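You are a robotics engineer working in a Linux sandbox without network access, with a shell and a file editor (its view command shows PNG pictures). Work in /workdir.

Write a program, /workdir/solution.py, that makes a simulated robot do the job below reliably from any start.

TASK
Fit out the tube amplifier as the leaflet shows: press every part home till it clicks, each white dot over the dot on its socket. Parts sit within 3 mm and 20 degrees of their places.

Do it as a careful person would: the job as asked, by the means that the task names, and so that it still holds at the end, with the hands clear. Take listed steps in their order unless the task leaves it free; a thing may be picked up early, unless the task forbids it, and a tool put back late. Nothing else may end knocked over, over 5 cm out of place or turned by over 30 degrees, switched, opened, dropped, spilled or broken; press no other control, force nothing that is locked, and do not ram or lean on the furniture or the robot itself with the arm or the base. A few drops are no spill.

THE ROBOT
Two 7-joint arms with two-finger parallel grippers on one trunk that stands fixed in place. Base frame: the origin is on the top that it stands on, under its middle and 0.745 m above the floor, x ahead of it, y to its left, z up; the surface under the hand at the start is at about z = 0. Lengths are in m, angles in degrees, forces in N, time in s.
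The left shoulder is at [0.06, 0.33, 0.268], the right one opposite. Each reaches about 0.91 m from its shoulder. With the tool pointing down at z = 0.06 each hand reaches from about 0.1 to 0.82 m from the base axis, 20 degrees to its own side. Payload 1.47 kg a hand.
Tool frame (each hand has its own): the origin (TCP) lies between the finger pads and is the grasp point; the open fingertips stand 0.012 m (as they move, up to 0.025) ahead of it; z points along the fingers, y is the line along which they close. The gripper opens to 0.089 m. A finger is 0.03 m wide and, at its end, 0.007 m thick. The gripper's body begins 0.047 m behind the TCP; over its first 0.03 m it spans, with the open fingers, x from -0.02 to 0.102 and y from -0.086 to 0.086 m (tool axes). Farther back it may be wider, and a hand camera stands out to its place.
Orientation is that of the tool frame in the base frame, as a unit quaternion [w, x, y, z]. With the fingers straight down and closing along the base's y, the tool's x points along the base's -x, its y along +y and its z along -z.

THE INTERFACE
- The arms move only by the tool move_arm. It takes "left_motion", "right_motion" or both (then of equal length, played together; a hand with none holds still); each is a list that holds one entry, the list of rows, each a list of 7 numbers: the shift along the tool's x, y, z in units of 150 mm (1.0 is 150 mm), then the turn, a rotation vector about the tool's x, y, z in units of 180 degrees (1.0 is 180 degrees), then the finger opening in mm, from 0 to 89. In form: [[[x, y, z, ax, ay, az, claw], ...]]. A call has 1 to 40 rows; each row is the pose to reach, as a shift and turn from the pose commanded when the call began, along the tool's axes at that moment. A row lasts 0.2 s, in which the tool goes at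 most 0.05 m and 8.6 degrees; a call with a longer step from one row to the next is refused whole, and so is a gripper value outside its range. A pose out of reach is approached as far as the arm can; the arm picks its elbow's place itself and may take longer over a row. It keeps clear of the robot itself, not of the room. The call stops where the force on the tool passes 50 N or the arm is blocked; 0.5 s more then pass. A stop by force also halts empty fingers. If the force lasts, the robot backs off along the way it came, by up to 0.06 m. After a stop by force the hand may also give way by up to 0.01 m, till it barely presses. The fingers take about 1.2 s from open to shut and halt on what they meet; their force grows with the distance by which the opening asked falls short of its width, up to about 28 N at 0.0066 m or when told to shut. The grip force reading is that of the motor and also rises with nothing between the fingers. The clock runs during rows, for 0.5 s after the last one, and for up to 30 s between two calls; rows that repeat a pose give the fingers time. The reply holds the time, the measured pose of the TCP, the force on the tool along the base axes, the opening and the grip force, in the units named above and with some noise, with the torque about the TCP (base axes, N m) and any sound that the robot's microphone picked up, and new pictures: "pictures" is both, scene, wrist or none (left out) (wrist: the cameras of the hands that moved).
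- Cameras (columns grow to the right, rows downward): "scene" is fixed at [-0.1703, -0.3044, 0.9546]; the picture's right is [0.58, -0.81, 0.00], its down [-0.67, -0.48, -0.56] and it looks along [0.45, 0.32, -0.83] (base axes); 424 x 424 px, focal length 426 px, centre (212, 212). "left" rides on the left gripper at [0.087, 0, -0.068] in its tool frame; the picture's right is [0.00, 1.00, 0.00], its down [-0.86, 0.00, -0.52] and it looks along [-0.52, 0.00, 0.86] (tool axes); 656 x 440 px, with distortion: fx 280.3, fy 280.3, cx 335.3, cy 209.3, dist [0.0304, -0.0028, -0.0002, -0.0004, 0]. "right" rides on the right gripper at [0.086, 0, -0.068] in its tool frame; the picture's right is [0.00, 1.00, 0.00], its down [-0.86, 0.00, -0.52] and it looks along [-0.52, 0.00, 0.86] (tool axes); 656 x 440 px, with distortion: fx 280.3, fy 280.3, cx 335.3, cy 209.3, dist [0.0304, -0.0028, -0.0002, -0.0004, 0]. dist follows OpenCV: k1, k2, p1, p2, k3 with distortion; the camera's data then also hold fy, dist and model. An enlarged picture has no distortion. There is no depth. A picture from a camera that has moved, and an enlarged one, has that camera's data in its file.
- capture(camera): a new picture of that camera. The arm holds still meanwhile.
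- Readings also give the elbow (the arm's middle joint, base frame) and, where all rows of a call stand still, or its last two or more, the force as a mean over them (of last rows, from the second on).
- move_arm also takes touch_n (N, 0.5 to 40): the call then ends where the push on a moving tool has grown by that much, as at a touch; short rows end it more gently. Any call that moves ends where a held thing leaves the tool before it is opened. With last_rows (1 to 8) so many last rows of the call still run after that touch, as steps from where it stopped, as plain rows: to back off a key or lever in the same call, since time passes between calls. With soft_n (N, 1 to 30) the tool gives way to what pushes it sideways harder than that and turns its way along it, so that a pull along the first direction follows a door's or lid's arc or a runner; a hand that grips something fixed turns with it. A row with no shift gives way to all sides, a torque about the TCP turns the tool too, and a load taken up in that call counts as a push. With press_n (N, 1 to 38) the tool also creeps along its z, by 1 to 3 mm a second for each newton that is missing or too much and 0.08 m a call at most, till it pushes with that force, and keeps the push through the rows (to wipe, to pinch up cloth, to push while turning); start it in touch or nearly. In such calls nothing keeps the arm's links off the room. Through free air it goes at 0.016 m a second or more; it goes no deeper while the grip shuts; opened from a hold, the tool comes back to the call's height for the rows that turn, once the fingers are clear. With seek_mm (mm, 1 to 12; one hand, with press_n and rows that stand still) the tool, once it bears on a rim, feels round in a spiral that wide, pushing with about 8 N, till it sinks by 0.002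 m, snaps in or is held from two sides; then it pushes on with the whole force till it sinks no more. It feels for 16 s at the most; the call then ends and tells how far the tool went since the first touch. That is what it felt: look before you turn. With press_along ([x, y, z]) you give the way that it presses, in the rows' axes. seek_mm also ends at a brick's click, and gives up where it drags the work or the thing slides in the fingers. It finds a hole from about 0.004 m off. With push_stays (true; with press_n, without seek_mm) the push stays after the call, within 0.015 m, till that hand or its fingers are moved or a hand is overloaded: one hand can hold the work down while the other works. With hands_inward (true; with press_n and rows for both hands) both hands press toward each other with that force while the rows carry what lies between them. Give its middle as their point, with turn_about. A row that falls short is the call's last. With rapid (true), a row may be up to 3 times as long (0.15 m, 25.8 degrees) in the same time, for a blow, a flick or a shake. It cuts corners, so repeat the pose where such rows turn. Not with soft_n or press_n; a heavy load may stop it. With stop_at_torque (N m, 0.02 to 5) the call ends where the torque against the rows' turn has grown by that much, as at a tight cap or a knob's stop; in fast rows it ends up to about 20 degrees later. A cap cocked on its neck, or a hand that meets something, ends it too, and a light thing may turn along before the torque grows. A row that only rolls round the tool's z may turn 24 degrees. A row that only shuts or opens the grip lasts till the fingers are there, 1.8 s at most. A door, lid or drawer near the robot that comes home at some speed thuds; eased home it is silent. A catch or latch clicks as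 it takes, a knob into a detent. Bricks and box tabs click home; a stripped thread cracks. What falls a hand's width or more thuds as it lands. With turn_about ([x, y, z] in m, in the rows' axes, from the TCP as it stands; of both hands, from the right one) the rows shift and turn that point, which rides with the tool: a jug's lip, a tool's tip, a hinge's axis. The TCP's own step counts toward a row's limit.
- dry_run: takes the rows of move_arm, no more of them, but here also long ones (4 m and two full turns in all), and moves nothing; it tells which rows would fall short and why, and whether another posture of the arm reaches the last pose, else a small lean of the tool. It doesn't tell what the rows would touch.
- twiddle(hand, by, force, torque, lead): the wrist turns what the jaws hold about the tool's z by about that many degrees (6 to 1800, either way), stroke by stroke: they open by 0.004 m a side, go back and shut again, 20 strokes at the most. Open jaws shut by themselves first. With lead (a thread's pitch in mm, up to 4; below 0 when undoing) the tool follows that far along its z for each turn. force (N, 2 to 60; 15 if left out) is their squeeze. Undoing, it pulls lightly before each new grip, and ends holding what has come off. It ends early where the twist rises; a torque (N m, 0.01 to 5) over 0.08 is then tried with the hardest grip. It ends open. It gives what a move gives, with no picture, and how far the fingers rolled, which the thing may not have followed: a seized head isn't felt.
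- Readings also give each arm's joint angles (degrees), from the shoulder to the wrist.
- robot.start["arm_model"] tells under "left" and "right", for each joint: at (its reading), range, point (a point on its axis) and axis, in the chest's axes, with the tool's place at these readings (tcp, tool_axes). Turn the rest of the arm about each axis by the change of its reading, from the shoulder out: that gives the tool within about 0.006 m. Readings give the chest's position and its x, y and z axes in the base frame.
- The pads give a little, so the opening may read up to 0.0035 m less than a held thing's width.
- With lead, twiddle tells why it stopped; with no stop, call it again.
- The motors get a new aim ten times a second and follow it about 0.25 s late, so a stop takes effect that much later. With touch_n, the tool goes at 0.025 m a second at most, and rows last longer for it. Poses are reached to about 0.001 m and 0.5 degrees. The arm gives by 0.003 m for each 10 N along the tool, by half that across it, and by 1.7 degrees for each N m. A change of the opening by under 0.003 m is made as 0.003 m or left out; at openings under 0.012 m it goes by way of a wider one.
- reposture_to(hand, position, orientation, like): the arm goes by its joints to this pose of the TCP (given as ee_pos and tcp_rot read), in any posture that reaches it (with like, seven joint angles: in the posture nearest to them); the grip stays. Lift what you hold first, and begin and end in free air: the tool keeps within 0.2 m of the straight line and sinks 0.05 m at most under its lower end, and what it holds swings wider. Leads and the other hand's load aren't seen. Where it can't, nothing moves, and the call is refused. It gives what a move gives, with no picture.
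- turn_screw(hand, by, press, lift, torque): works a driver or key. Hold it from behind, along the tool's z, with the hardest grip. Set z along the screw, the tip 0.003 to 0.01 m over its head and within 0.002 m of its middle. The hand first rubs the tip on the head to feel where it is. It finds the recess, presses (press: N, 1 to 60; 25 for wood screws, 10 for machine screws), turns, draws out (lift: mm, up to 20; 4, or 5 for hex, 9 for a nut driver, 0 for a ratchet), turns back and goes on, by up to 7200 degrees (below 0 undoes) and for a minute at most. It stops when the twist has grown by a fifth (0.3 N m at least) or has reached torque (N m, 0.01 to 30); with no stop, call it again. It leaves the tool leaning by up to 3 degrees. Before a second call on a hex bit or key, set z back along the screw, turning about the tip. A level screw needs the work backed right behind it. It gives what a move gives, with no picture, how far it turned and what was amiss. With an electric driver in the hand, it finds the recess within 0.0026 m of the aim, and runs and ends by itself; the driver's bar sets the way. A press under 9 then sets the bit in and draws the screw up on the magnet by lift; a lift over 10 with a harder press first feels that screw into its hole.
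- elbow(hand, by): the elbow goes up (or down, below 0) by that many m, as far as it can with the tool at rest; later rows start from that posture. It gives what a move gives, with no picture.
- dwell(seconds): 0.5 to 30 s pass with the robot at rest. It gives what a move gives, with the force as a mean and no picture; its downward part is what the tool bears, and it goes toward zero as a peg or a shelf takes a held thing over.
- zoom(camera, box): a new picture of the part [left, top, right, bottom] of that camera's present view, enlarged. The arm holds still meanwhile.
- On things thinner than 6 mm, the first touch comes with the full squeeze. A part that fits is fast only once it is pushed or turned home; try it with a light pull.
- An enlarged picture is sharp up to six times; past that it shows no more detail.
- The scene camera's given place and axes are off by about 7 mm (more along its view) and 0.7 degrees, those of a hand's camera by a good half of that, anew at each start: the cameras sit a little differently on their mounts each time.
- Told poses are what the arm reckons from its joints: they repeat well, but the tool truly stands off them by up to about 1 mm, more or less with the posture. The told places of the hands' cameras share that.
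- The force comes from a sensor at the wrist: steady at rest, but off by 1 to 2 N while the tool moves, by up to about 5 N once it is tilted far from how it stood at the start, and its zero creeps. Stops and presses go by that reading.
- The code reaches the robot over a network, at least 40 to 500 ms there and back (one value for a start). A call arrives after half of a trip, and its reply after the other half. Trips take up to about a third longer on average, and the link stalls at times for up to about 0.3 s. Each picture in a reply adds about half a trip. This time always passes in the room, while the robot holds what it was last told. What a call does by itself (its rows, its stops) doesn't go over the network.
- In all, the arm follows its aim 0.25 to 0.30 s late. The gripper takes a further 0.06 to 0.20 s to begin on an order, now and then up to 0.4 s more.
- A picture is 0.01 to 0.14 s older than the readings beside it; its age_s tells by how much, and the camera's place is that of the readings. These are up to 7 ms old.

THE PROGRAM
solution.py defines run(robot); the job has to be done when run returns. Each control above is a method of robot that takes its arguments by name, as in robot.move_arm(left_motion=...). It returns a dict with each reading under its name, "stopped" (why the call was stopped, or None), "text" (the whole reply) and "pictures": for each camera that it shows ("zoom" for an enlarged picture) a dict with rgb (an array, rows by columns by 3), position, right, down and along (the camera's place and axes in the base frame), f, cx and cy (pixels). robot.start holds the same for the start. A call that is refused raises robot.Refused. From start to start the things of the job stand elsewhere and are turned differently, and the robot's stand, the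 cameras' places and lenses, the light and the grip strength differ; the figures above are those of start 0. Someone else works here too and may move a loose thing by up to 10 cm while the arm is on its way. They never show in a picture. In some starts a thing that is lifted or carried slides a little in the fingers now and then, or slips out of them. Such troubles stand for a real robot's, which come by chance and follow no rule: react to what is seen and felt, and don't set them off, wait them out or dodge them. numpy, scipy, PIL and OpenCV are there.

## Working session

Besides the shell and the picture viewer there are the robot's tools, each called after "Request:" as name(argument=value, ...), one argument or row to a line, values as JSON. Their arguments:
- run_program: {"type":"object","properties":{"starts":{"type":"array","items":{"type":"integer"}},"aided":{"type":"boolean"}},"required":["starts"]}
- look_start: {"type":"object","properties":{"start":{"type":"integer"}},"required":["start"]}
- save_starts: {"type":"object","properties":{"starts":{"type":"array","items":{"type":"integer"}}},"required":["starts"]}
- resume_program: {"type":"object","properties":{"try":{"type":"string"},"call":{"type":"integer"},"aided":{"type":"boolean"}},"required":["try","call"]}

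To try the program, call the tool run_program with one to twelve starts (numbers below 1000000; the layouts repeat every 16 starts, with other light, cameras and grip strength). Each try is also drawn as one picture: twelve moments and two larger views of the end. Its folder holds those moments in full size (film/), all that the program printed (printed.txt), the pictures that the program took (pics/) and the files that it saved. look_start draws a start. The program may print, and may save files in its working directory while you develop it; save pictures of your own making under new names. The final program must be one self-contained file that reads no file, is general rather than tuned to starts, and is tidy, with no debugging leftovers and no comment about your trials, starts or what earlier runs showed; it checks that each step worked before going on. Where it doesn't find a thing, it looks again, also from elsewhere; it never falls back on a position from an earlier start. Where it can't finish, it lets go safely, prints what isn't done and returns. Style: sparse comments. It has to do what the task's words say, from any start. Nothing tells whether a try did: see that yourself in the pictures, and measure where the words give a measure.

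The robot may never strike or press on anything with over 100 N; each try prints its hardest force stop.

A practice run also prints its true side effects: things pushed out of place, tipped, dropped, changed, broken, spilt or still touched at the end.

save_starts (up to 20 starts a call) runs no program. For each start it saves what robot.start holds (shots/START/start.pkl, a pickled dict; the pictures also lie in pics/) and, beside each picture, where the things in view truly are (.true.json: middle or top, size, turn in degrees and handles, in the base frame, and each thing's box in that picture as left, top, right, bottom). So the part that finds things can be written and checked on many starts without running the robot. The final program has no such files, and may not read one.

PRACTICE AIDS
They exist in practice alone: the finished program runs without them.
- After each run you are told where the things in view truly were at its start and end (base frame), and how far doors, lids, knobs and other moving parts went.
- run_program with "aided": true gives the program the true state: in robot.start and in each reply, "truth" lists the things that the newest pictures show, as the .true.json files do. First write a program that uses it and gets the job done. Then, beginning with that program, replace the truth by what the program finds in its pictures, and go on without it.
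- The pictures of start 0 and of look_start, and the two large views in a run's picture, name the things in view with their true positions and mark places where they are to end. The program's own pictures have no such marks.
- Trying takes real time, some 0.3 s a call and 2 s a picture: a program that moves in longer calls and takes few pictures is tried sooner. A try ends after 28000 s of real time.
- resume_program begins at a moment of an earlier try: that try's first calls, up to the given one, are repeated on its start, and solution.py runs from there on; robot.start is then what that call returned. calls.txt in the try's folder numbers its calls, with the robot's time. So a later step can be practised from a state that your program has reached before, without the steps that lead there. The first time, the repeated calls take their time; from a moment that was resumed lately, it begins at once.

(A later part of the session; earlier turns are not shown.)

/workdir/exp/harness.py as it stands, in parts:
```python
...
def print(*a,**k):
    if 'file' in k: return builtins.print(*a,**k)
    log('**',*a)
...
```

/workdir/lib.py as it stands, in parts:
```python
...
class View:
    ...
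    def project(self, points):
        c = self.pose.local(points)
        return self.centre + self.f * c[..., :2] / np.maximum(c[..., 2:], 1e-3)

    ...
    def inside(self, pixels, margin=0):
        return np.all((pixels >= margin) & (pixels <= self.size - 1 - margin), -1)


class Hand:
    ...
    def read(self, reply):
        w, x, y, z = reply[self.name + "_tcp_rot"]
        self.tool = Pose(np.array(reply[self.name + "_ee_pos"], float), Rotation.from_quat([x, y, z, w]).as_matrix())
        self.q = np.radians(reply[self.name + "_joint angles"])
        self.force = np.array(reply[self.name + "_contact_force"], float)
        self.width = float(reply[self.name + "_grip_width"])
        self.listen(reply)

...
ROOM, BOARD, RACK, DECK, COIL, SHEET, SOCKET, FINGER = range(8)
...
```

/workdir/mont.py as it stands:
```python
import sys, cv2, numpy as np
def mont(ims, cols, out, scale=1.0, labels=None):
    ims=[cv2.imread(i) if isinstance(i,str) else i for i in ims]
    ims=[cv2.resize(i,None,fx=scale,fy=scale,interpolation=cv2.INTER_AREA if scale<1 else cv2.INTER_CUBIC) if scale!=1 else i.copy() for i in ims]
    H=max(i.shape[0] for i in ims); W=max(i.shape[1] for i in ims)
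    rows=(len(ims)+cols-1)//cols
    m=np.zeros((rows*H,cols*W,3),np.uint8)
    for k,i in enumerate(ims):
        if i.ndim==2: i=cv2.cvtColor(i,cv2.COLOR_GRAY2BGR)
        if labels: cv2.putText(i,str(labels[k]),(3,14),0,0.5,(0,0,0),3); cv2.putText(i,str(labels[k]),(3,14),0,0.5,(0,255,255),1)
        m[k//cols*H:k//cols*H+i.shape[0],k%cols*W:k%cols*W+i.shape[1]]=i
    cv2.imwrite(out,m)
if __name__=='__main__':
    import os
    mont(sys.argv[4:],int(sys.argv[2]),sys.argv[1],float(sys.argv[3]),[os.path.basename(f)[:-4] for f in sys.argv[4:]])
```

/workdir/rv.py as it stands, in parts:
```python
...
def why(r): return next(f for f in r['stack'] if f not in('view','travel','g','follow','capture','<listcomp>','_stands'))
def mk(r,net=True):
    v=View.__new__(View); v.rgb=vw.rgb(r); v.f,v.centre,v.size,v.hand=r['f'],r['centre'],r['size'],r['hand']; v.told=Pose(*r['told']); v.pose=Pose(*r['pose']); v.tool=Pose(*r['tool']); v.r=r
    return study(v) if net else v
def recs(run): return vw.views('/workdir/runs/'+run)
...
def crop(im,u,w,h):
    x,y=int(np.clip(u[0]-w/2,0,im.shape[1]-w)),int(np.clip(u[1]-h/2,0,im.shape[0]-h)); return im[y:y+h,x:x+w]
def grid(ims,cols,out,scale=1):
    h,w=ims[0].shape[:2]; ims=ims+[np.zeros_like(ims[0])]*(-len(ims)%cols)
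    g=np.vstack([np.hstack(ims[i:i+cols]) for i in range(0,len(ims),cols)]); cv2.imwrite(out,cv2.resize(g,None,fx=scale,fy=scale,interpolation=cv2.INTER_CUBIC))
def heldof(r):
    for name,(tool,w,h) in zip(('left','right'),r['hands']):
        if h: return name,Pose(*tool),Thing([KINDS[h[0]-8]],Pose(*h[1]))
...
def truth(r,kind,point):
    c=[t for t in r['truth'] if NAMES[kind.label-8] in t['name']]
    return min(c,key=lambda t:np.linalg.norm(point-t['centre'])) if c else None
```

```bash
cd /workdir && cat train.py raster.py mkds.py rv.py pack.py build.py bg.py
```

```text
import os; os.environ['OMP_NUM_THREADS']=os.environ['OPENBLAS_NUM_THREADS']='1'
import numpy as np, cv2, pickle, glob, sys, time, multiprocessing as mp
from scipy.linalg.blas import sgemm
cv2.setNumThreads(0); F=np.float32
NC=15; WID=[24,32,32,32,32]; ENC=[1,1,2,1,1]; UNIT=16.
def shapes():
    S=[(9,12,WID[0])]
    for i,w in enumerate(WID):
        if i: S.append((1,4*WID[i-1],w))
        S+=[(9,w,w)]*ENC[i]
    for i in (3,2,1,0): S+=[(1,WID[i+1],WID[i]),(9,WID[i],WID[i])]
    return S+[(1,WID[0],NC+3)]
SH=shapes(); SIZES=[t*a*b+b for t,a,b in SH]; OFF=np.r_[0,np.cumsum(SIZES)]
def split(v): return [(v[o:o+t*a*b].reshape(t,a,b),v[o+t*a*b:o+t*a*b+b]) for o,(t,a,b) in zip(OFF,SH)]
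def padded(x):
    H,W,C=x.shape; p=np.zeros((H+3,W+2,C),F); p[1:H+1,1:W+1]=x; return p.reshape(-1,C)
def c3(p,w,H,W):
    n=H*(W+2); y=np.empty((n,w.shape[2]),F)
    for a in range(0,n,1024):
        b=min(n,a+1024); yt=y[a:b].T
        for t in range(9):
            o=t//3*(W+2)+t%3; sgemm(1.,w[t].T,p[a+o:b+o].T,1. if t else 0.,yt,overwrite_c=1)
    return y.reshape(H,W+2,-1)[:,:W]
def fold(x): H,W,C=x.shape; return x.reshape(H//2,2,W//2,2,C).transpose(0,2,1,3,4).reshape(H//2,W//2,4*C)
def unfold(x): H,W,C=x.shape; return x.reshape(H,W,2,2,C//4).transpose(0,2,1,3,4).reshape(2*H,2*W,C//4)
def forward(P,img):
    tape=[]; it=iter(range(len(P)))
    def conv(x):
        i=next(it); w,b=P[i]; H,W,C=x.shape
        if len(w)==9: p=padded(x); y=c3(p,w[:],H,W)+b
        else: p=x.reshape(-1,C); y=(p@w[0]+b).reshape(H,W,-1)
        tape.append(p); return y
    acts=[]
    def relu(x): np.maximum(x,0,out=x); acts.append(x); return x
    x=relu(conv(fold(img))); skips=[]
    for i in range(5):
        if i: x=relu(conv(fold(x)))
        for _ in range(ENC[i]): y=conv(x); y+=x; x=relu(y)
        skips.append(x)
    for i in (3,2,1,0):
        x=relu(skips[i]+conv(x).repeat(2,0).repeat(2,1)); y=conv(x); y+=x; x=relu(y)
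    return conv(x),tape,acts
def backward(P,PT,G,d,tape,acts):
    idx=[len(P)]
    def conv(d,need=True):
        idx[0]-=1; i=idx[0]; w,_=P[i]; gw,gb=G[i]; p=tape[i]; H,W,C=d.shape
        if len(w)==1:
            d2=d.reshape(-1,C); gw[0]+=p.T@d2; gb+=np.ones(len(d2),F)@d2; return (d2@w[0].T).reshape(H,W,-1)
        q=padded(d); n=H*(W+2); gb+=np.ones(len(q),F)@q
        for a in range(0,n,1024):
            b=min(n,a+1024); qt=q[W+3+a:W+3+b].T
            for t in range(9):
                o=t//3*(W+2)+t%3; sgemm(1.,qt,p[a+o:b+o].T,1.,gw[t].T,trans_b=1,overwrite_c=1)
        return c3(q,PT[i],H,W) if need else None
    def relu(d): return d*(acts.pop()>0)
    d=conv(d); ds=[]
    for i in range(4):
        d=relu(d); d=relu(d+conv(d)); ds.append(d)
        d=conv(d[::2,::2]+d[1::2,::2]+d[::2,1::2]+d[1::2,1::2])
    for i in (4,3,2,1,0):
        if i<4: d=d+ds[i]
        for _ in range(ENC[i]): d=relu(d); d=d+conv(d)
        if i: d=unfold(conv(relu(d)))
    conv(relu(d),False)
def prep(rgb): return (np.sqrt(rgb.astype(F))*F(.25)-F(2.6))
class Data:
    def __init__(s,pats):
        s.groups=[]
        for pat,w in pats:
            items=[]
            for f in sorted(glob.glob(f'/workdir/ds/{pat}.pkl')):
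                ms=pickle.load(open(f,'rb'))
                if 'jpg' in ms[0]: items+=[m for m in ms for _ in range({'inspect':1,'hover_check':2,'pass_over':2}.get(m['why'],1))]; continue
                mm=np.memmap(f[:-3]+'bin',np.uint8,'r')
                for m in ms: H,W,_=m['shape']; o=m['at']; m['a']=np.asarray(mm[o:o+H*W*3]).reshape(H,W,3); m['b']=np.asarray(mm[o+H*W*3:o+H*W*5]).reshape(H,W,2); items.append(m)
            if items: s.groups.append((items,w))
        s.p=np.array([w for _,w in s.groups]); s.p=s.p/s.p.sum()
    def pick(s,r):
        g=s.groups[r.choice(len(s.groups),p=s.p)][0]; m=g[r.integers(len(g))]
        if 'jpg' not in m: return m
        a=cv2.imdecode(m['jpg'],1); b=cv2.imdecode(m['png'],0); W=a.shape[1]; return dict(m,a=a,b=np.dstack([b[:,:W],b[:,W:]]))
    def crop(s,r,m,c,mmpx,S,target=None,jit=.3):
        target=target or np.exp(r.uniform(np.log(.5),np.log(1.6))); k=np.clip(mmpx/target,.55,1.35); a=r.uniform(0,7)
        A=k*np.array([[np.cos(a),-np.sin(a)],[np.sin(a),np.cos(a)]])*(1+r.normal(0,.03,2))*[r.choice([-1,1]),1]
        M=np.c_[A,S/2+r.uniform(-jit,jit,2)*S-A@c]
        rgb=cv2.warpAffine(m['a'],M,(S,S),flags=cv2.INTER_CUBIC if r.random()<.6 else cv2.INTER_LINEAR,borderMode=cv2.BORDER_REFLECT).astype(F)
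        ids,hs=cv2.split(cv2.warpAffine(m['b'],M,(S,S),flags=cv2.INTER_NEAREST,borderValue=(255,0)))
        e=m['ends'].copy(); e[:,1:3]=e[:,1:3]@A.T+M[:,2]; e[:,3:5]=e[:,3:5]@A.T+M[:,2]
        return rgb,ids,hs,e,mmpx/k
    def part(s,r,m):
        w=(m['vis']*m['ends'][:,5]**2>120)*(m['ends'][:,5]<2.1)*m.get('focus',1)
        if w.sum()==0: return None
        w=w*np.array([2,1,1.3,1.3,1.5,1.3,2.5])[m['ends'][:,0].astype(int)-8]
        i=r.choice(len(w),p=w/w.sum()); e=m['ends'][i]; return i,(e[1:3]+e[3:5])/2,e[5]
    def sample(s,r,S=160):
        m=s.pick(r); u=r.random(); p=s.part(r,m) if u<.62 else None; H,W,_=m['shape']
        if p: c,mm=np.clip(p[1],30,[W-30,H-30]),p[2]
        elif u<.76 and len(m['sock']): c,mm=m['sock'][r.integers(len(m['sock']))].astype(float),m['scale']
        else: c,mm=r.uniform(50,[W-50,H-50]),m['scale']
        rgb,ids,hs,ends,mm=s.crop(r,m,c,mm,S)
        if r.random()<.15:
            k=cv2.GaussianBlur((ids==0).astype(F),(0,0),1.)[...,None]
            rgb=rgb*(1-k)+k*(rgb[...,r.permutation(3)]*r.uniform(.4,1.5,3).astype(F)+F(r.uniform(0,40)))
        if r.random()<.35:
            for _ in range(r.integers(1,4)):
                n=s.pick(r); p=s.part(r,n)
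                if not p or p[2]/mm>1.35 or p[2]/mm<.5: continue
                a,b,h,e,_=s.crop(r,n,p[1],p[2],S,mm,.4); k=(b==16+p[0])
                if (cv2.dilate(k.astype(np.uint8),np.ones((5,5),np.uint8))&((b==255)|(b==7))).sum()>8: continue
                sh=cv2.blur(k.astype(F),(9,9)); rgb*=(1-F(r.uniform(0,.6))*np.roll(sh,r.integers(-3,4,2),(0,1)))[...,None]
                al=cv2.GaussianBlur(k.astype(F),(3,3),.6)[...,None]; rgb=rgb*(1-al)+a*al
                ids[k]=16+len(ends); hs[k]=h[k]; ends=np.vstack([ends,e[p[0]]])
        g=np.exp(r.normal(0,.16)+r.normal(0,.05,3)).astype(F); gam=F(np.exp(r.normal(0,.12)))
        rgb=255*(np.maximum(rgb,0)/255*g)**gam
        grey=rgb@np.full((3,1),1/3,F); rgb=grey+(rgb-grey)*F(np.exp(r.normal(0,.13)))
        if r.random()<.3: rgb=cv2.GaussianBlur(rgb,(0,0),r.uniform(.4,1.))
        if r.random()<.6: rgb+=r.standard_normal(rgb.shape,F)*F(r.uniform(0,5))
        return np.clip(rgb,0,255),ids,hs,ends
CW=np.array([1,1,1.3,1,1,1,4,.7,3,3,3,4,3,5,6],F); EYE=np.eye(NC+1,dtype=F)[:,:NC]
def loss(out,ids,hs,ends):
    lut=np.full(256,NC); lut[:8]=range(8); lut[16:16+len(ends)]=ends[:,0]; c=lut[ids]
    T=(EYE[c[::2,::2]]+EYE[c[1::2,::2]]+EYE[c[::2,1::2]]+EYE[c[1::2,1::2]])*F(.25); mass=T@np.ones(NC,F)
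    w=cv2.dilate(T@CW,np.ones((5,5),np.uint8))*(mass>.9)
    z=out[...,:NC]; e=np.exp(np.clip(z-z.max(-1,keepdims=True),-40,0)); p=e/(e@np.ones(NC,F))[...,None]; n=F(w.size)
    d=np.zeros_like(out); d[...,:NC]=(p-T)*(w/n)[...,None]; l1=-(w*((T*np.log(p+1e-7))@np.ones(NC,F))).sum()/n
    i=ids[::2,::2]; k=(i==ids[1::2,1::2])&(i>=16)&(i<255); l2=np.zeros(3)
    if k.any():
        j=i[k]-16; yy,xx=np.nonzero(k); u=np.stack([xx,yy],1)*2+.5; mid=(ends[:,1:3]+ends[:,3:5])/2; n=np.hypot(*(ends[:,3:5]-ends[:,1:3]).T)
        t=np.c_[(mid[j]-u)/UNIT,(hs[::2,::2][k]/255+hs[1::2,1::2][k]/255)-1]
        area=np.bincount(j)[j]; size=n[j]+20/ends[j,5].clip(.6,1.3)
        ww=(.15*np.minimum(area,60)/60/area)[:,None]*np.c_[(60/size)[:,None]*[.7,.7],np.where(ends[j,0]==12,6.,2.5)]
        er=out[k][:,NC:]-t; eps=np.array([.15,.15,.5]); rt=np.sqrt(er**2+eps**2)
        e=ww*(rt-eps); l2=np.array([e[:,:2].sum(),e[ends[j,0]!=12,2].sum(),e[ends[j,0]==12,2].sum()]); dd=d[k]; dd[:,NC:]=ww*er/rt; d[k]=dd
    return d,l1,l2
def newton(G):
    X=G/(np.linalg.norm(G)+1e-9); tr=X.shape[0]>X.shape[1]; X=X.T if tr else X
    for _ in range(5): A=X@X.T; X=3.4445*X+(-4.775*A+2.0315*A@A)@X
    return X.T if tr else X
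def quant(v,step=.22):
    q=v.copy(); ints=[]; sc=[]
    for i,(w,b) in enumerate(split(q)):
        s=np.float16(np.maximum(w.std()*(step if 0<i<len(SH)-1 else .04),np.abs(w).max()/127)).astype(F); n=np.round(w/s); w[:]=n*s; ints.append(n.astype(np.int8)); sc.append(s)
    return q,ints,sc
def work(W,Gs,seed,pats,B,conn):
    r=np.random.default_rng(seed); D=Data(pats); P=split(W); G=split(Gs)
    def step():
        Gs[:]=0; PT=[np.ascontiguousarray(w[::-1].transpose(0,2,1)) for w,_ in P]; L=np.zeros(4)
        for _ in range(B):
            rgb,ids,hs,ends=D.sample(r); out,tape,acts=forward(P,prep(rgb)); d,a,b=loss(out,ids,hs,ends); backward(P,PT,G,d,tape,acts); L+=np.r_[a,b]
        return L/B
    if conn is None: return step
    while conn.recv(): conn.send(step())
if __name__=='__main__':
    name,init,steps,lr,pats=sys.argv[1],sys.argv[2],int(sys.argv[3]),float(sys.argv[4]),eval(sys.argv[5]); B=4
    N=OFF[-1]; W,G0,G1=[np.frombuffer(mp.RawArray('f',int(N)),F) for _ in range(3)]; r=np.random.default_rng(); V=np.zeros(N,F)
    if init=='-':
        for i,(w,b) in enumerate(split(V)):
            t,a,c=w.shape; w[:]=r.normal(0,np.sqrt(2/(t*a))*(.3 if t==9 and i else .1 if i==len(SH)-1 else .7),w.shape)
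    else: V[:]=np.load(init)
    a,b=mp.Pipe(); pr=mp.Process(target=work,args=(W,G1,r.integers(1<<30),pats,B,b),daemon=True); pr.start(); step=work(W,G0,r.integers(1<<30),pats,B,None)
    M=np.zeros(N,F); M2=np.zeros(N,F); t0=time.time(); acc=[]; gn=None
    for it in range(1,steps+1):
        f=it/steps; W[:]=quant(V)[0] if f>.93 else V
        a.send(1); L=(step()+a.recv())/2; g=(G0+G1)/(2*B); acc.append(L)
        n=np.linalg.norm(g); gn=n if gn is None else .98*gn+.02*min(n,2*gn); g*=min(1,2*gn/n)
        l=lr*min(1,it/100)*min(1,(1-f)/.6+.01); M=.95*M+.05*g; M2=.995*M2+.005*g*g; U=.95*M+.05*g
        A=(U/(1-.95**it)/(np.sqrt(M2/(1-.995**it))+1e-9)).astype(F)
        for i,((w,bb),(u,_),(aw,ab)) in enumerate(zip(split(V),split(U),split(A))):
            t,ci,co=w.shape; bb-=l*.5*ab
            if i==len(SH)-1: w-=l*.5*aw
            else: w*=1-l*.015; w-=l*newton(u.reshape(-1,co)).reshape(w.shape)
        if it%500==0 or it==50:
            print(it,np.mean(acc,0).round(4),round(time.time()-t0),flush=True); acc=[]; np.save(f'/workdir/tmp/{name}.npy',V)
    a.send(0); np.save(f'/workdir/tmp/{name}.npy',V)
"""ids: 0..7 classes, 16+i part instance i, 255 ignore"""
from dev import *
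from scipy.spatial import ConvexHull
_EQ={}
def planes(m):
    k=m.tobytes()
    if k not in _EQ:
        if len(_EQ)>3000: _EQ.clear()
        e=ConvexHull(m).equations; _EQ[k]=e[np.unique(np.round(e,5),axis=0,return_index=True)[1]].astype(np.float32)
    return _EQ[k]
def cast(v,pose,m,D):
    W,H=v.size; c=v.pose.local(pose.apply(m))
    if c[:,2].max()<.01: return None
    if c[:,2].min()>.01:
        u=v.centre+v.f*c[:,:2]/c[:,2:]; x0,y0=np.clip(np.floor(u.min(0)),0,v.size).astype(int); x1,y1=np.clip(np.ceil(u.max(0))+1,0,v.size).astype(int)
        if x1<=x0 or y1<=y0: return None
    else: x0,y0,x1,y1=0,0,W,H
    e=planes(m); rel=pose.inverse()@v.pose; n=(e[:,:3]@rel.R).astype(np.float32); off=(e[:,:3]@rel.p+e[:,3]).astype(np.float32)
    d=D[y0:y1,x0:x1]; lo=np.full(d.shape[:2],.005,np.float32); hi=np.full(d.shape[:2],9,np.float32)
    with np.errstate(all='ignore'):
        for a,b in zip(n,off):
            den=d[...,0]*a[0]+d[...,1]*a[1]+a[2]; t=-b/den
            lo=np.where(den<0,np.maximum(lo,t),lo); hi=np.where(den>0,np.minimum(hi,t),hi)
    return (slice(y0,y1),slice(x0,x1)),np.where(lo<hi,lo,np.inf)
WEDGE=np.vstack([LEAFLET[0].meshes[0]+[0,.003,0],[[x,.1,0] for x in(-.21,.21)]])
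ARM=lathe([(-.26,.06),(-.36,.07)],12)
def raster(v,fixtures,parts,hands):
    """fixtures [(shapes,pose)], parts [(kind,pose)], hands [(tool,opening,own)]"""
    W,H=v.size; D=((np.stack(np.meshgrid(np.arange(W),np.arange(H)),-1)-v.centre)/v.f).astype(np.float32)
    z=np.full((H,W),np.inf,np.float32); ids=np.zeros((H,W),np.uint8); rough=np.zeros((H,W),np.uint8)
    def draw(pose,m,i,r=0):
        h=cast(v,pose,m,D)
        if h is None: return
        s,t=h; k=t<z[s]; z[s][k]=t[k]; ids[s][k]=i; rough[s][k]=r
    for shapes,P in fixtures:
        for s in shapes:
            if s.label==ROOM: continue
            for m in s.meshes: draw(P,m,s.label,1 if s.label==COIL else 0)
        if shapes is LEAFLET: draw(P,WEDGE,255)
    for i,(kind,P) in enumerate(parts):
        for m in kind.meshes: draw(P,m,16+i)
    for tool,w,own in hands:
        for j,m in enumerate(gripper(w)):
            if own and j>6: break
            draw(tool,m,FINGER if j<6 else 255,4 if j in(0,3) else 2 if own else 3)
        if not own: draw(tool,ARM,255,3)
    hs=np.zeros((H,W),np.uint8)
    for i,(kind,P) in enumerate(parts):
        m=ids==16+i
        if m.any(): hs[m]=np.clip(P.local(v.pose.apply(np.c_[D[m],np.ones(m.sum())]*z[m][:,None]))[:,2]/kind.length*255,0,255)
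    k=v.f/280
    for r,n in((1,1.6*k),(2,11*k),(3,7*k),(4,2.5*k)):
        m=(rough==r).astype(np.uint8); ker=cv2.getStructuringElement(cv2.MORPH_ELLIPSE,(2*int(n)+1,)*2)
        band=cv2.dilate(m,ker)>cv2.erode(m,ker)
        ids[band&~((rough==4)&(r!=4))&~((r in(1,3))&(ids>=16)&(ids<255))]=255
    ends=np.array([np.r_[kind.label,v.project(P.p),v.project(P.apply([0,0,kind.length])),v.pose.local(P.apply([0,0,kind.length/2]))[2]/v.f*1000] for kind,P in parts]).reshape(-1,6)
    return np.dstack([ids,hs]),ends
PAL=np.array([[0,0,0],[0,120,120],[0,200,255],[0,160,0],[120,0,120],[200,200,200],[255,255,0],[255,120,0],[0,0,200],[255,0,255],[255,0,0],[0,255,0],[0,255,255],[128,128,255],[0,0,255],[60,60,60]],np.uint8)
def paint(rgb,ids,ends):
    if ids.ndim==3: ids=ids[...,0].copy()
    lut=np.full(256,15); lut[:8]=range(8); lut[16:16+len(ends)]=ends[:,0]; c=lut[ids]
    e=(cv2.morphologyEx(ids,cv2.MORPH_GRADIENT,np.ones((2,2)))>0)
    im=(bgr(rgb)*.75+PAL[c]*.25).astype(np.uint8); im[c==15]=im[c==15]//2+60; return im
def layout(k):
    S=pickle.load(open(f'/workdir/tmp/stat{k}.pkl','rb')); parts=[]
    for l in pickle.load(open(f'/workdir/tmp/lab{k}.pkl','rb')):
        kind=KINDS[l['kind']]; ax=np.sin(np.radians(l['tilt']))*level(l['az'])+np.cos(np.radians(l['tilt']))*Z
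        parts.append((kind,along(l['c']-ax*kind.length/2,ax)))
    return [(TUBE_BOARD,PP(S[1])),(SMALL_BOARD,PP(S[-1])),(LEAFLET,PP(S['leaf']))],parts
def shrink(v,k):
    w,h=(v.size*k).astype(int); v.rgb=cv2.resize(v.rgb[:int(h/k),:int(w/k)],(w,h),interpolation=cv2.INTER_AREA); v.centre=(v.centre+.5)*k-.5; v.f*=k; v.size=np.array([w,h])
def store(name,items):
    os.makedirs('/workdir/ds',exist_ok=True); meta=[]; at=0
    with open(f'/workdir/ds/{name}.bin','wb') as f:
        for rgb,ids,ends,scale in items:
            f.write(rgb.tobytes()); f.write(ids.tobytes()); ids=ids[...,0]
            vis=np.bincount(ids.ravel(),minlength=256); so=np.argwhere(ids==SOCKET)[::40,::-1].astype(np.int16)
            meta.append(dict(at=at,shape=rgb.shape,ends=ends,vis=vis[16:16+len(ends)],scale=scale,sock=so)); at+=ids.size*5
    pickle.dump(meta,open(f'/workdir/ds/{name}.pkl','wb'))
import os
if __name__=='__main__':
    import sys
    for n in map(int,sys.argv[1:]):
        d=loadc(RUNS[n]); fx,parts=layout(n%16); items=[]; V=d['survey']+d['chassis']+d['close']
        for v,c in zip(V,pickle.load(open(RUNS[n]+'/cams.pkl','rb'))):
            own=Pose(*c)@v.pose.inverse()@v.tool; v.pose=Pose(*c)
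            if v.f>700: shrink(v,.5)
            ids,ends=raster(v,fx+[(CHASSIS,d['C'])],parts,[(own,v.opening,True)])
            items.append((v.rgb,ids,ends,(v.pose.p[2]-.03)/v.f*1000))
        store(f'a{n}',items)
        if n==16: mont([paint(*items[i][:3]) for i in (0,1,2,8,10,12,16,17,30)],3,'tmp/m.png',.8)
"""python3 mkds.py runs/020_start48 ... : label the views of aided runs -> ds/bNAME.pkl (jpg + png)"""
from raster import *
import vw, sys, collections
NAMES=['rectifier','power','capacitor','radio','shield','knob','jewel']
class Fixed(Thing):
    def freedom(self): return Thing.freedom(self)*.02
def kind_of(t): return next((KINDS[i] for i,n in enumerate(NAMES) if n in t['name']),None)
def mid(k,P): return P.apply(Z*k.length/2)
def why(r): return next(f for f in r['stack'] if f not in('view','travel','g','follow','capture'))
def mk(r):
    v=View.__new__(View); v.rgb=vw.rgb(r); v.f,v.centre,v.size,v.hand=r['f'],r['centre'],r['size'],r['hand']; v.told=Pose(*r['told']); v.pose=Pose(*r['pose']); v.tool=Pose(*r['tool']); v.r=r
    return study(v)
BALL=np.array([np.sqrt(1-z*z)*level(137.5*i)+z*Z for i,z in enumerate(np.linspace(-1,1,30))])
def scene(r,labs,C,present):
    T=[(kind_of(t),np.array(t['centre']),t['tilt']) for t in r['truth'] if kind_of(t)]; used=set(); parts=[]; balls=[]; held=[]
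    def match(k,P,d,dt):
        c=[(np.linalg.norm(c-mid(k,P)),i) for i,(kk,c,t) in enumerate(T) if kk is k and i not in used and abs(t-angle(P.axis,Z))<dt]
        if c and min(c)[0]<d: used.add(min(c)[1]); return T[min(c)[1]]
    for tool,w,h in r['hands']:
        if h:
            k=KINDS[h[0]-8]; P=Pose(*tool)@Pose(*h[1]); t=match(k,P,.012,3.5)
            if t: P=P.shifted(.8*(t[1]-mid(k,P)))
            if t or (len(r['truth'])>=16 and not any(kk is k and np.linalg.norm(c-mid(k,P))<.03 for kk,c,_ in T)): held.append(len(parts)); parts.append((k,P))
            else: balls.append((mid(k,P),k.length*.65))
    loose=[(KINDS[l-8],Pose(*P)) for l,P in r['loose']]
    for i,(k,P) in enumerate(labs):
        near=[j for j,(kk,Q) in enumerate(loose) if kk is k and np.linalg.norm(mid(k,Q)-mid(k,P))<.012]
        if match(k,P,.0025,7): present[i]=True
        elif r['fixtures'] and not near: present[i]=False
        elif any(kk is k and np.linalg.norm(c-mid(k,P))<.02 for kk,c,_ in T): present[i]=False
        if present[i]: parts.append((k,P))
        if near: loose.pop(near[0])
    B=Bench([]); B.fixtures=[Thing(CHASSIS,C)]
    for s,done in zip(B.seats,r['done']):
        P=B.home(s); P.p[2]={SMALL:.0485,SHIELD:.0455,KNOB:.0485,JEWEL:.049}.get(s.kind,.046)
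        if match(s.kind,P,.002,2.5): parts.append((s.kind,P))
        elif done and not(s.kind is SMALL and r['done'][B.seats.index(s)+3]): balls.append((mid(s.kind,P),s.kind.length*.6+.006))
    for i,(k,c,t) in enumerate(T):
        if i in used: continue
        q=[Q for kk,Q in loose if kk is k and np.linalg.norm(mid(k,Q)-c)<.003 and abs(angle(Q.axis,Z)-t)<5]
        if t<=2: parts.append((k,Pose(c-Z*k.length/2)))
        elif q and k.waists: parts.append((k,q[0]))
        else: balls.append((c,np.hypot(k.length/2,k.radius)+.004))
    return parts,balls,held
def build(d,show):
    n=int(d.split('start')[-1]); fx,labs=layout(n%16); C=loadc(RUNS[n%16])['C']; R=vw.views(d); seen=collections.Counter(); V=[]
    for r in R:
        key=(why(r),r['hand'],sum(r['done']),*np.round(r['tool'][0]/.08).astype(int),bool(r['hands'][0][2] or r['hands'][1][2])); seen[key]+=1
        if seen[key]<=(12 if key[0]=='inspect' else 3): V.append(mk(r))
    S=[v for v in V if why(v.r)=='survey'][:18]
    trim={v.hand:v.told.inverse()@v.pose for v in V[::-1] if why(v.r)!='survey' and v.r['fixtures']}
    trim={h:Pose() for h in trim}
    for v in S: v.pose=v.told
    ch=Thing(CHASSIS,C); things=[ch]+[Fixed(s,P) for s,P in fx]+[Fixed([k],P) for k,P in labs]
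    trim=fit(things,S,(16,10,6,4,3),slack=(.006,.012)); print(d,len(R),len(V),'chassis moved',ch.pose.gap(C),{h:(t.p*1000).round(1) for h,t in trim.items()},[round(t.support,2) for t in things[:4]],flush=True)
    C=ch.pose; fx=fx+[(CHASSIS,C)]; present=[True]*len(labs); meta=[]; ims=[]
    for v in V:
        r=v.r; v.pose=v.told@trim[v.hand]; mount=v.pose.inverse()@v.tool; parts,balls,held=scene(r,labs,C,present)
        t=[t for t in r['truth'] if t['name'].endswith('chassis')]
        if t and np.linalg.norm(t[0]['centre'][:2]-C.p[:2])>.003: print('chassis moved'); break
        if not held or why(r) not in('inspect','pass_over'):
            before=v.pose; fit([Fixed(s,P) for s,P in fx]+[Fixed([k],P) for i,(k,P) in enumerate(parts) if i not in held],[v],(4,3),slack=(.0005,.001))
            for i in held: parts[i]=(parts[i][0],v.pose@before.inverse()@parts[i][1])
        hands=[(v.pose@mount,w,True) if h==v.hand else (Pose(*tool),w,False) for h,(tool,w,_) in zip(('left','right'),r['hands'])]
        ids,ends=raster(v,fx,parts,hands); lab=ids[...,0].copy()
        for c,rad in balls:
            pts=c+BALL*rad*1.1
            if v.pose.local(pts)[:,2].min()>.005: cv2.fillConvexPoly(lab,cv2.convexHull(np.clip(v.project(pts),-3000,3000).astype(np.int32)),255)
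        p=cv2.resize(v.odds[...,8:15].sum(-1).astype(np.float32)/255,tuple(v.size.tolist()))
        extra=cv2.morphologyEx(np.uint8((p>.8)&(lab<16)&(lab!=FINGER)&(lab!=SHEET)),cv2.MORPH_OPEN,np.ones((9,9),np.uint8))
        if why(r)=='survey' and len(meta)>20: lab[cv2.dilate(extra,np.ones((13,13),np.uint8))>0]=255
        for i in range(len(parts)):
            m=lab==16+i
            if i not in held and m.sum()>60 and p[m].mean()<.15 and why(r) in('survey','look','take'): lab[cv2.dilate(np.uint8(m),np.ones((9,9),np.uint8))>0]=255
        ids[...,0]=lab; focus=np.array([8. if i in held else 3. if P.p[2]>.04 and abs(P.axis[2])>.99 else 1 for i,(k,P) in enumerate(parts)])
        meta.append(dict(jpg=r['jpg'],png=cv2.imencode('.png',np.hstack([lab,ids[...,1]]))[1],shape=v.rgb.shape,ends=ends,vis=np.bincount(lab.ravel(),minlength=256)[16:16+len(ends)],focus=focus,
                    scale=(v.pose.p[2]-.03)/v.f*1000,sock=np.argwhere(lab==SOCKET)[::40,::-1].astype(np.int16),why=why(r),n=r['n'])); v.rgb=v.odds=None
    pickle.dump(meta,open(f'/workdir/ds/b{os.path.basename(d)}.pkl','wb'))
def painted(m):
    a=cv2.imdecode(m['jpg'],1); b=cv2.imdecode(m['png'],0); return paint(a,b[:,:a.shape[1]].copy(),m['ends'])
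if __name__=='__main__':
    for d in sys.argv[1:]: build(d,False)
"""offline helpers for views.pkl of harness runs"""
from lib import *
import lib, vw, pickle, sys
from mont import mont
np.set_printoptions(precision=1,suppress=True,linewidth=170)
NAMES=['rectifier','power','capacitor','radio','shield','knob','jewel']
FIX=[CHASSIS,TUBE_BOARD,SMALL_BOARD,LEAFLET]
def why(r): return next(f for f in r['stack'] if f not in('view','travel','g','follow','capture','<listcomp>','_stands'))
def mk(r,net=True):
    v=View.__new__(View); v.rgb=vw.rgb(r); v.f,v.centre,v.size,v.hand=r['f'],r['centre'],r['size'],r['hand']; v.told=Pose(*r['told']); v.pose=Pose(*r['pose']); v.tool=Pose(*r['tool']); v.r=r
    return study(v) if net else v
def recs(run): return vw.views('/workdir/runs/'+run)
PAL=np.array([[0,0,0],[90,140,200],[40,80,140],[110,110,110],[60,60,60],[230,230,230],[0,160,0],[200,0,200],[0,100,255],[0,0,255],[255,100,0],[255,255,0],[150,255,150],[0,255,255],[255,150,255]],np.uint8)
def labs(v): return cv2.resize(PAL[v.odds[...,:-1].argmax(-1)],tuple(v.size.tolist()),interpolation=cv2.INTER_NEAREST)
def draw(v,things,label=False,col=(0,255,0)):
    im=labs(v) if label else np.ascontiguousarray(v.rgb[...,::-1])
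    for t in things:
        for s in t.shapes:
            if s.label==ROOM or v.pose.local(t.pose.apply(s.corners))[:,2].min()<.02: continue
            try: pts=outline(s.meshes,t.pose,v,2)[0]
            except Exception: continue
            for u in v.project(t.pose.apply(pts)): im[int(round(u[1])),int(round(u[0]))]=col
    return im
def crop(im,u,w,h):
    x,y=int(np.clip(u[0]-w/2,0,im.shape[1]-w)),int(np.clip(u[1]-h/2,0,im.shape[0]-h)); return im[y:y+h,x:x+w]
def grid(ims,cols,out,scale=1):
    h,w=ims[0].shape[:2]; ims=ims+[np.zeros_like(ims[0])]*(-len(ims)%cols)
    g=np.vstack([np.hstack(ims[i:i+cols]) for i in range(0,len(ims),cols)]); cv2.imwrite(out,cv2.resize(g,None,fx=scale,fy=scale,interpolation=cv2.INTER_CUBIC))
def heldof(r):
    for name,(tool,w,h) in zip(('left','right'),r['hands']):
        if h: return name,Pose(*tool),Thing([KINDS[h[0]-8]],Pose(*h[1]))
def fixtures(r): return [Thing(FIX[k],Pose(*P)) for k,P in r['fixtures']]
def loose(r): return [Thing([KINDS[l-8]],Pose(*P)) for l,P in r['loose']]
def truth(r,kind,point):
    c=[t for t in r['truth'] if NAMES[kind.label-8] in t['name']]
    return min(c,key=lambda t:np.linalg.norm(point-t['centre'])) if c else None
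import sys, lzma, base64, numpy as np, train
V=np.load(sys.argv[1]); q,ints,sc=train.quant(V); b=b''
for (w,bias),n,s in zip(train.split(q),ints,sc): b+=bytes(w.shape)+np.r_[s,bias.astype(np.float16)].astype(np.float32).tobytes()+n.tobytes()
t=base64.b85encode(lzma.compress(b,filters=[dict(id=lzma.FILTER_LZMA2,preset=9,lc=0,lp=0,pb=0,nice_len=2,depth=1,mf=lzma.MF_HC3,mode=lzma.MODE_NORMAL)])).decode()
open('/workdir/tmp/weights.py','w').write('\n\n# The layers of Net, packed.\nWEIGHTS = """\n'+''.join(t[i:i+120]+'\n' for i in range(0,len(t),120))+'"""\n'); print(len(t))
import sys, glob
s=''.join(open(f).read() for f in sorted(glob.glob('/workdir/src/*.py'))); w=open('/workdir/tmp/weights.py').read()
open('/workdir/lib.py','w').write(s+w)
args=sys.argv[1:]
if args!=['lib']:
    for a in args: s+='\n\n'+open(a).read()
    open('/workdir/solution.py','w').write(s+w)
import sys, subprocess
subprocess.Popen(sys.argv[2:],stdout=open(sys.argv[1],'w'),stderr=subprocess.STDOUT,stdin=subprocess.DEVNULL,start_new_session=True)
```

```bash
cd /workdir && cat exp/harness.py exp/x.py vw.py lg.sh dev.py; ls runs; ls runs/027_start55; du -sh runs; df -h /workdir | tail -1; nproc; free -m
```

```text
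import pickle, time, os, traceback
np.set_printoptions(precision=1,suppress=True,linewidth=170)
START=int(os.getcwd().split('start')[-1].split('_')[0]) if 'start' in os.getcwd() else 0
NAMES=['rectifier','power','capacitor','radio','shield','knob','jewel']
def labels(k):
    out=[]
    for l in pickle.load(open(f'/workdir/tmp/lab{k}.pkl','rb')):
        kind=KINDS[l['kind']]; ax=np.sin(np.radians(l['tilt']))*level(l['az'])+np.cos(np.radians(l['tilt']))*Z
        out.append(Thing([kind],along(np.array(l['c'])-ax*kind.length/2,ax)))
    return out
class Spy:
    def __init__(s,robot): s.r=robot; s.start=robot.start; s.Refused=robot.Refused; s.n=0; s.truth=robot.start.get('truth',[]); s.t=0; s.job=None
    def __getattr__(s,name):
        def call(**k):
            try: r=getattr(s.r,name)(**k)
            except s.Refused as e: log('   REFUSED',name,str(e)[:200],k.get('position'),np.round(k.get('like',0)),[np.degrees(h.q).round() for h in s.job.hands]); raise
            if name=='reposture_to':
                q=np.array(r[k['hand']+'_joint angles']); h=s.job.hands[k['hand']=='right']
                print(s.n,k['hand'],'dq',np.abs(q-np.degrees(h.q)).max().round(),'t',round(r['time_s']-s.t,1),'dev',np.abs(q-k['like']).max().round(),'q',q.round(),'elbow z',r[k['hand']+'_elbow'][2],'err',(np.array(r[k['hand']+'_ee_pos'])-k['position'])*1000,file=MOVES,flush=True)
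            if s.t>CAP: raise TimeUp()
            s.n+=1; s.t=r.get('time_s',s.t); s.truth=r.get('truth',s.truth)
            h=re.search('heard:.*',r['text'])
            if h: log('   ',h.group(0))
            if r.get('stopped') and 'as much as was asked' not in r['stopped']: log('   STOPPED',r['stopped'][:200])
            return r
        return call
class TimeUp(Exception): pass
CAP=2600; ONLY=None; SPY=None; MOVES=open('moves.txt','w'); LOG=open('log.txt','w'); PICS=open('views.pkl','wb')
def log(*a): print(f'[{SPY.n} {SPY.t:.0f}s]',*a,file=LOG,flush=True)
def true_of(kind,point):
    c=[t for t in SPY.truth if NAMES[kind.label-8] in t['name']]
    return min(c,key=lambda t:np.linalg.norm(point-t['centre'])) if c else None
def versus(tag,kind,pose):
    m=pose.apply(Z*kind.length/2); t=true_of(kind,m)
    if t: log('   ',tag,'true-est',(t['centre']-m)*1000,'tilt',t['tilt'],round(angle(pose.axis,Z)),'yaw',t['yaw'],round(wrap(heading(pose.R[:,0])+90)))
    return t
def tup(P): return (P.p.copy(),P.R.copy())
_view=Hand.capture
def view(self):
    v=_view(self); J=SPY.job; import inspect as I
    stack=[f.function for f in I.stack(0)]
    v.rec=dict(jpg=cv2.imencode('.jpg',v.rgb,[1,96,cv2.IMWRITE_JPEG_SAMPLING_FACTOR,cv2.IMWRITE_JPEG_SAMPLING_FACTOR_444])[1],hand=v.hand,f=v.f,centre=v.centre,size=v.size,opening=self.width,
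        told=tup(v.told),tool=tup(v.tool),pose=tup(v.pose),stack=stack,n=SPY.n,truth=SPY.truth,hands=[(tup(h.tool),h.width,h.held and (h.held.kind.label,tup(h.held.pose))) for h in J.hands],
        fixtures=[([CHASSIS,TUBE_BOARD,SMALL_BOARD,LEAFLET].index(t.shapes),tup(t.pose)) for t in J.bench.fixtures],loose=[(t.kind.label,tup(t.pose)) for t in J.bench.loose],done=[s.filled for s in J.bench.seats])
    pickle.dump(v.rec,PICS); PICS.flush(); return v
Hand.capture=view
def show(x): return x.name if isinstance(x,(Hand,Kind)) else (x.kind.name,x.at) if isinstance(x,Seat) else (x.middle*1000).round() if isinstance(x,Thing) and x.kind else ''
def around(name,before=None,after=None,cls=Job):
    f=getattr(cls,name)
    def g(self,*a,**k):
        if before: before(self,*a)
        try: r=f(self,*a,**k)
        except Setback:
            if after: after(self,'FAIL',*a)
            raise
        if after: after(self,r,*a)
        return r
    setattr(cls,name,g)
for n in ('survey','fetch','take','set_down','pass_over','press_home','thumb','draw_out'): around(n,lambda J,*a,n=n:log(n,*map(show,a)))
def _surveyed(J,r):
    B=J.bench; log('    found',[sum(p.kind is k for p in B.loose) for k in KINDS],'fix',[([CHASSIS,TUBE_BOARD,SMALL_BOARD,LEAFLET].index(t.shapes),round(t.support,2)) for t in B.fixtures],'trim',[(h.trim.p*1000).round(1).tolist() for h in J.hands])
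around('survey',None,_surveyed)
def _shut0(J,hand,grip,part): log('    grip',hand.name,grip.use,f'cost {grip.cost:.1f} lean {angle(hand.tool.axis,-Z):.0f} w {grip.width*1000:.1f} open {grip.opening*1000:.0f} F',hand.force); versus('before',part.kind,part.pose)
around('shut',_shut0,lambda J,r,hand,*a:log(f'    width {hand.width*1000:.1f} force',hand.force))
_refind=refind
def refind(held,views):
    r=_refind(held,views); log('    refind',(r.ends-held.ends).ravel()*1000,round(r.support,2),r.matched); return r
_dot=find_dot
def find_dot(part,views):
    r=_dot(part,views); log('    dot',round(r[0]),round(r[1])); return r
def _measured(J,r,hand,views):
    if hand.held: log('    held foot',hand.held.pose.p*1000,'tilt',np.degrees(hand.held.pose.axis[:2]),round(hand.held.support,2)); versus('held',hand.held.kind,hand.tool@hand.held.pose)
around('measure',None,_measured)
around('foot_in',None,lambda J,r,*a:log('    foot px',r))
def _re0(J,fx,views): J._was=[t.pose for t in fx]
around('recheck',_re0,lambda J,r,fx,views:log('    recheck',[(round(a.support,2),int(a.seen),round(1000*a.pose.gap(b)[0],1)) for a,b in zip(fx,J._was)]))
def _push0(J,hand,seat,goal):
    log('    seat',hand.name,seat.at,'try',seat.tries,'tool x',round(heading(goal.R[:,0])),'chassis',round(heading(J.bench.chassis.pose.R[:,0])),'lean',round(angle(goal.axis,-Z),1)); versus('hover',seat.kind,hand.tool@hand.held.pose); J._home=seat.kind.home
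def _push1(J,r,hand,seat,goal):
    log('    pushed',r,hand.snapped,hand.force); versus('home',seat.kind,J.bench.home(seat))
    if hand.snapped and hand.held: J.stands(hand,seat)
around('push',_push0,_push1)
def _stands(J,hand,seat):
    part=Thing([seat.kind],J.bench.home(seat).shifted(Z*.002)); seen=replace(part); n=SPY.n; r=_st(J,hand,seat); fit([seen],[LAST[0]],(6,4,3)); log('    stands',r,round(seen.support,2),(seen.ends-part.ends).ravel()*1000); return r
_st=Job.stands; Job.stands=_stands; LAST=[None]
around('capture',None,lambda h,r:LAST.__setitem__(0,r),Hand)
around('thumb',None,lambda J,r,hand,seat:(log('    thumbed',r,hand.snapped),versus('home',seat.kind,J.bench.home(seat))))
_bear=Hand.bear
def bear(self,goal):
    out=[]; F0=self.force; low=.004 if self.held else .005
    try:
        for p in _bear(self,goal):
            e=(self.tool.p-goal.p)*1000; f=self.force-F0
            out.append(f'{e[2]+1000*(SPY.job._home-low):.1f}:{p:.0f}'+(f'/{np.hypot(*f[:2]):.0f}' if np.hypot(*f[:2])>3 else '')+(f'~{np.hypot(*e[:2]):.1f}' if np.hypot(*e[:2])>1 else '')); yield p
    finally: log('    bear',' '.join(out))
Hand.bear=bear
import builtins
def print(*a,**k):
    if 'file' in k: return builtins.print(*a,**k)
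    log('**',*a)
_run=run
def run(robot):
    global SPY
    SPY=Spy(robot); J=SPY.job=Job(SPY)
    try:
        for kind in (ONLY or KINDS): J.fit_all(kind)
        J.clear_hands()
    except Exception: log(traceback.format_exc()[-1500:])
    import resource
    builtins.print('cpu',round(time.process_time()),'t',round(SPY.t),'MB',resource.getrusage(0).ru_maxrss//1000,'clicked',''.join('x' if s.clicked else 'o' if s.filled else '.' for s in J.bench.seats))
CAP=800
if START in (52,67): ONLY=[JEWEL,KNOB,SMALL,SHIELD]
import pickle,cv2,numpy as np
def views(d):
    f=open(d+'/views.pkl','rb'); V=[]
    while True:
        try: V.append(pickle.load(f))
        except Exception: return V
def rgb(v): return cv2.imdecode(v['jpg'],1)
#!/bin/bash
# lg.sh run pattern
sed -E 's/np\.(float64|int64)\(([^)]*)\)/\2/g; s/ +/ /g' runs/$1/log.txt | grep -E "${2:-.}" | cut -c1-${3:-200}
import pickle, glob, numpy as np, cv2
import lib
from lib import *
from mont import mont
np.set_printoptions(precision=4,suppress=True,linewidth=170)
def mkview(d):
    v=View.__new__(View); v.__dict__.update(d); v.told=Pose(*d['told']); v.pose=v.told; v.tool=Pose(*d['tool']); v.cache={}
    return v
def load(path):
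    d=pickle.load(open(path+'/data.pkl','rb'))
    for k in ('survey','chassis'): d[k]=[mkview(x) for x in d[k]]
    return d
def bgr(im): return np.ascontiguousarray(im[:,:,::-1])
RUNS=sorted(glob.glob('/workdir/runs/007_*')+glob.glob('/workdir/runs/008_*'),key=lambda p:int(p.split('start')[-1])%16)
def ortho(v,P,z,x0,x1,y0,y1,res,img=None):
    xs=np.arange(x0,x1,res); ys=np.arange(y1,y0,-res)
    g=np.stack([*np.meshgrid(xs,ys),np.full((len(ys),len(xs)),z)],-1)
    u=v.project(P.apply(g)).astype(np.float32)
    return cv2.remap(v.rgb if img is None else img,u[...,0],u[...,1],cv2.INTER_CUBIC)
def chpose(d):
    ch=[t for t in d['truth'] if t['name'].endswith('chassis')][0]
    return Pose(np.array([*ch['centre'][:2],0]),turn(Z,ch['yaw']))
def loadc(r):
    d=load(r); x=pickle.load(open('/workdir/tmp/calib.pkl','rb'))[r]
    for v in d['survey']+d['chassis']:
        t=x[3:9] if v.hand=='left' else x[9:15]
        v.pose=v.told@Pose(t[:3],rodrigues(t[3:]))
    C0=chpose(d); d['C']=Pose(C0.p+[x[0],x[1],0],C0.R@turn(Z,x[2])); return d
def PP(x): return Pose(np.array([x[0],x[1],0]),turn(Z,x[2]))
def wire(im,v,pose,box,col=(0,255,0)):
    u=v.project(pose.apply(box.corners))
    for i in range(8):
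        for b in (1,2,4):
            if not i&b: cv2.line(im,tuple((u[i]*16).astype(int).tolist()),tuple((u[i|b]*16).astype(int).tolist()),col,1,cv2.LINE_AA,4)
def mkview(d):
    v=View.__new__(View); v.__dict__.update(d); v.told=Pose(*d['told']); v.pose=v.told; v.tool=Pose(*d['tool']); v.cache={}
    if 'jpg' in d: v.rgb=cv2.imdecode(d['jpg'],1)
    return v
def load(path):
    d=pickle.load(open(path+'/data.pkl','rb'))
    for k in ('survey','chassis','close'): d[k]=[mkview(x) for x in d.get(k,[])]
    return d
RUNS+=sorted(glob.glob('/workdir/runs/015_*')+glob.glob('/workdir/runs/016_*'),key=lambda p:int(p.split('start')[-1])%16)
def loadc(r):
    d=load(r); x=pickle.load(open('/workdir/tmp/calib.pkl','rb'))[r]
    for v in d['survey']+d['chassis']+d['close']:
        t=x[3:9] if v.hand=='left' else x[9:15]
        v.pose=v.told@Pose(t[:3],rodrigues(t[3:]))
    C0=chpose(d); d['C']=Pose(C0.p+[x[0],x[1],0],C0.R@turn(Z,x[2])); return d
def hull(im,v,pts,col=(0,255,0)):
    c=v.pose.local(pts); pts=pts[c[:,2]>.005]
    if len(pts)<3: return
    h=cv2.convexHull((np.clip(v.project(pts),-5000,5000)*16).astype(np.int32)); cv2.polylines(im,[h],True,col,1,cv2.LINE_AA,4)
003_start1
004_start1
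005_start1
006_start1
007_start0
007_start3
007_start6
007_start8
008_start17
008_start18
008_start20
008_start21
008_start23
008_start25
008_start26
008_start27
008_start28
008_start29
008_start30
008_start31
010_start0
011_start0
012_start0
013_start0
014_start0
015_start32
015_start33
015_start34
015_start35
015_start36
015_start37
015_start38
015_start39
016_start40
016_start41
016_start42
016_start43
016_start44
016_start45
016_start46
016_start47
017_start0
017_start1
018_start0
018_start1
019_start1
020_start48
020_start49
020_start51
020_start54
022_start48
023_start48
024_start48
025_start0
026_start0
027_start52
027_start55
027_start56
027_start67
calls.txt
film.png
log.txt
moves.txt
printed.txt
solution.py
views.pkl
649M	runs
/dev/vda        252G  3.0G   79G   4% /
2
               total        used        free      shared  buff/cache   available
Mem:            3984         338        3483          13         384        3646
Swap:              0           0           0
```

```bash
cd /workdir && export OMP_NUM_THREADS=1 && python3 - <<'E'
import re
s=open('raster.py').read()
a=s.index('def store'); b=s.index('import os\nif __name__')
s=s[:a]+'''def item(rgb,ids,ends,scale,why='survey',**more):
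    lab=ids[...,0]
    return dict(jpg=cv2.imencode('.jpg',rgb,[1,96,cv2.IMWRITE_JPEG_SAMPLING_FACTOR,cv2.IMWRITE_JPEG_SAMPLING_FACTOR_444])[1],png=cv2.imencode('.png',np.hstack([lab,ids[...,1]]))[1],shape=rgb.shape,ends=ends,
                vis=np.bincount(lab.ravel(),minlength=256)[16:16+len(ends)],scale=scale,sock=np.argwhere(lab==SOCKET)[::40,::-1].astype(np.int16),why=why,**more)
def store(name,items): pickle.dump([item(*i) for i in items],open(f'/workdir/ds/{name}.pkl','wb'))
'''+s[b:]
open('raster.py','w').write(s)
E
time python3 raster.py 19 && ls -la ds/a19.pkl && python3 bg.py tmp/ras.log python3 raster.py 16 17 18 20 21 22 23 24 25 26 27 28 29 30 31; cat tmp/a.py
```

```text
-rw-r--r-- 1 agent agent 5162245 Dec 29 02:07 ds/a19.pkl
import sys; sys.path.insert(0,'/workdir')
from rv import *
ims=[]
for lab,lim,step in ((14,1.05,1),(13,.7,5)):
  k=0
  for f in ('b020_start54','b020_start51'):
    for m in pickle.load(open(f'/workdir/ds/{f}.pkl','rb')):
        for e,vis in zip(m['ends'],m['vis']):
            if e[0]==lab and e[5]<lim and vis>100:
                k+=1
                if k%step or len(ims)>=(22 if lab==14 else 32): continue
                a=cv2.imdecode(m['jpg'],1)[...,::-1]; w=int(45/e[5]); im=cv2.resize(crop(a,(e[1:3]+e[3:5])/2,w,w),(144,144),interpolation=cv2.INTER_CUBIC).copy(); cv2.putText(im,m['why'][:6],(2,12),0,.45,(0,255,0),1); ims.append(im)
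for r in recs('027_start67'):
    if r['n'] in (38,42,47,63,67,108,112):
        v=mk(r,False)
        for t in loose(r):
            if t.kind is JEWEL: w=int(.045*280/np.linalg.norm(t.middle-v.pose.p)); ims.append(cv2.resize(crop(v.rgb[...,::-1],v.project(t.middle),w,w),(144,144),interpolation=cv2.INTER_CUBIC))
print(len(ims)); grid(ims[:48],10,'tmp/o.png')
real	0m5.602s
user	0m5.365s
sys	0m0.161s
```

```bash
cd /workdir && export OMP_NUM_THREADS=1 && cat > tmp/a.py <<'E'
import sys; sys.path.insert(0,'/workdir')
from rv import *
ims=[]
R=recs('027_start67')
import collections
print(collections.Counter(why(r) for r in R))
k=0
for r in R:
    h=heldof(r)
    if not h: continue
    v=mk(r,False); t=truth(r,h[2].kind,(h[1]@h[2].pose).p)
    if t is None: continue
    c=np.array(t['centre']); d=np.linalg.norm(c-v.pose.p); u=v.project(c)
    if not v.inside(u,10): continue
    k+=1
    w=int(.045*280/d); im=cv2.resize(crop(v.rgb[...,::-1],u,w,w),(144,144),interpolation=cv2.INTER_CUBIC).copy(); cv2.putText(im,f"{r['n']} {why(r)[:4]} {t['tilt']}",(2,12),0,.45,(0,255,0),1); ims.append(im)
print(len(ims)); ims=ims[:20]
for r in R:
    if why(r) in('look','take'):
        v=mk(r,False)
        for t in r['truth']:
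            if ('jewel' in t['name'] or 'knob' in t['name']) and t['tilt']>20:
                c=np.array(t['centre']); d=np.linalg.norm(c-v.pose.p); u=v.project(c)
                if v.inside(u,20) and d<.25:
                    w=int(.045*280/d); im=cv2.resize(crop(v.rgb[...,::-1],u,w,w),(144,144),interpolation=cv2.INTER_CUBIC).copy(); cv2.putText(im,f"{r['n']} {why(r)[:4]} {t['tilt']}",(2,12),0,.45,(0,255,0),1); ims.append(im)
print(len(ims)); grid(ims[:50],10,'tmp/o.png')
E
python3 tmp/a.py
```

```text
Counter({'survey': 105, 'look': 26, 'inspect': 16, 'take': 6, 'measure': 2, 'press_home': 1})
19
29
```

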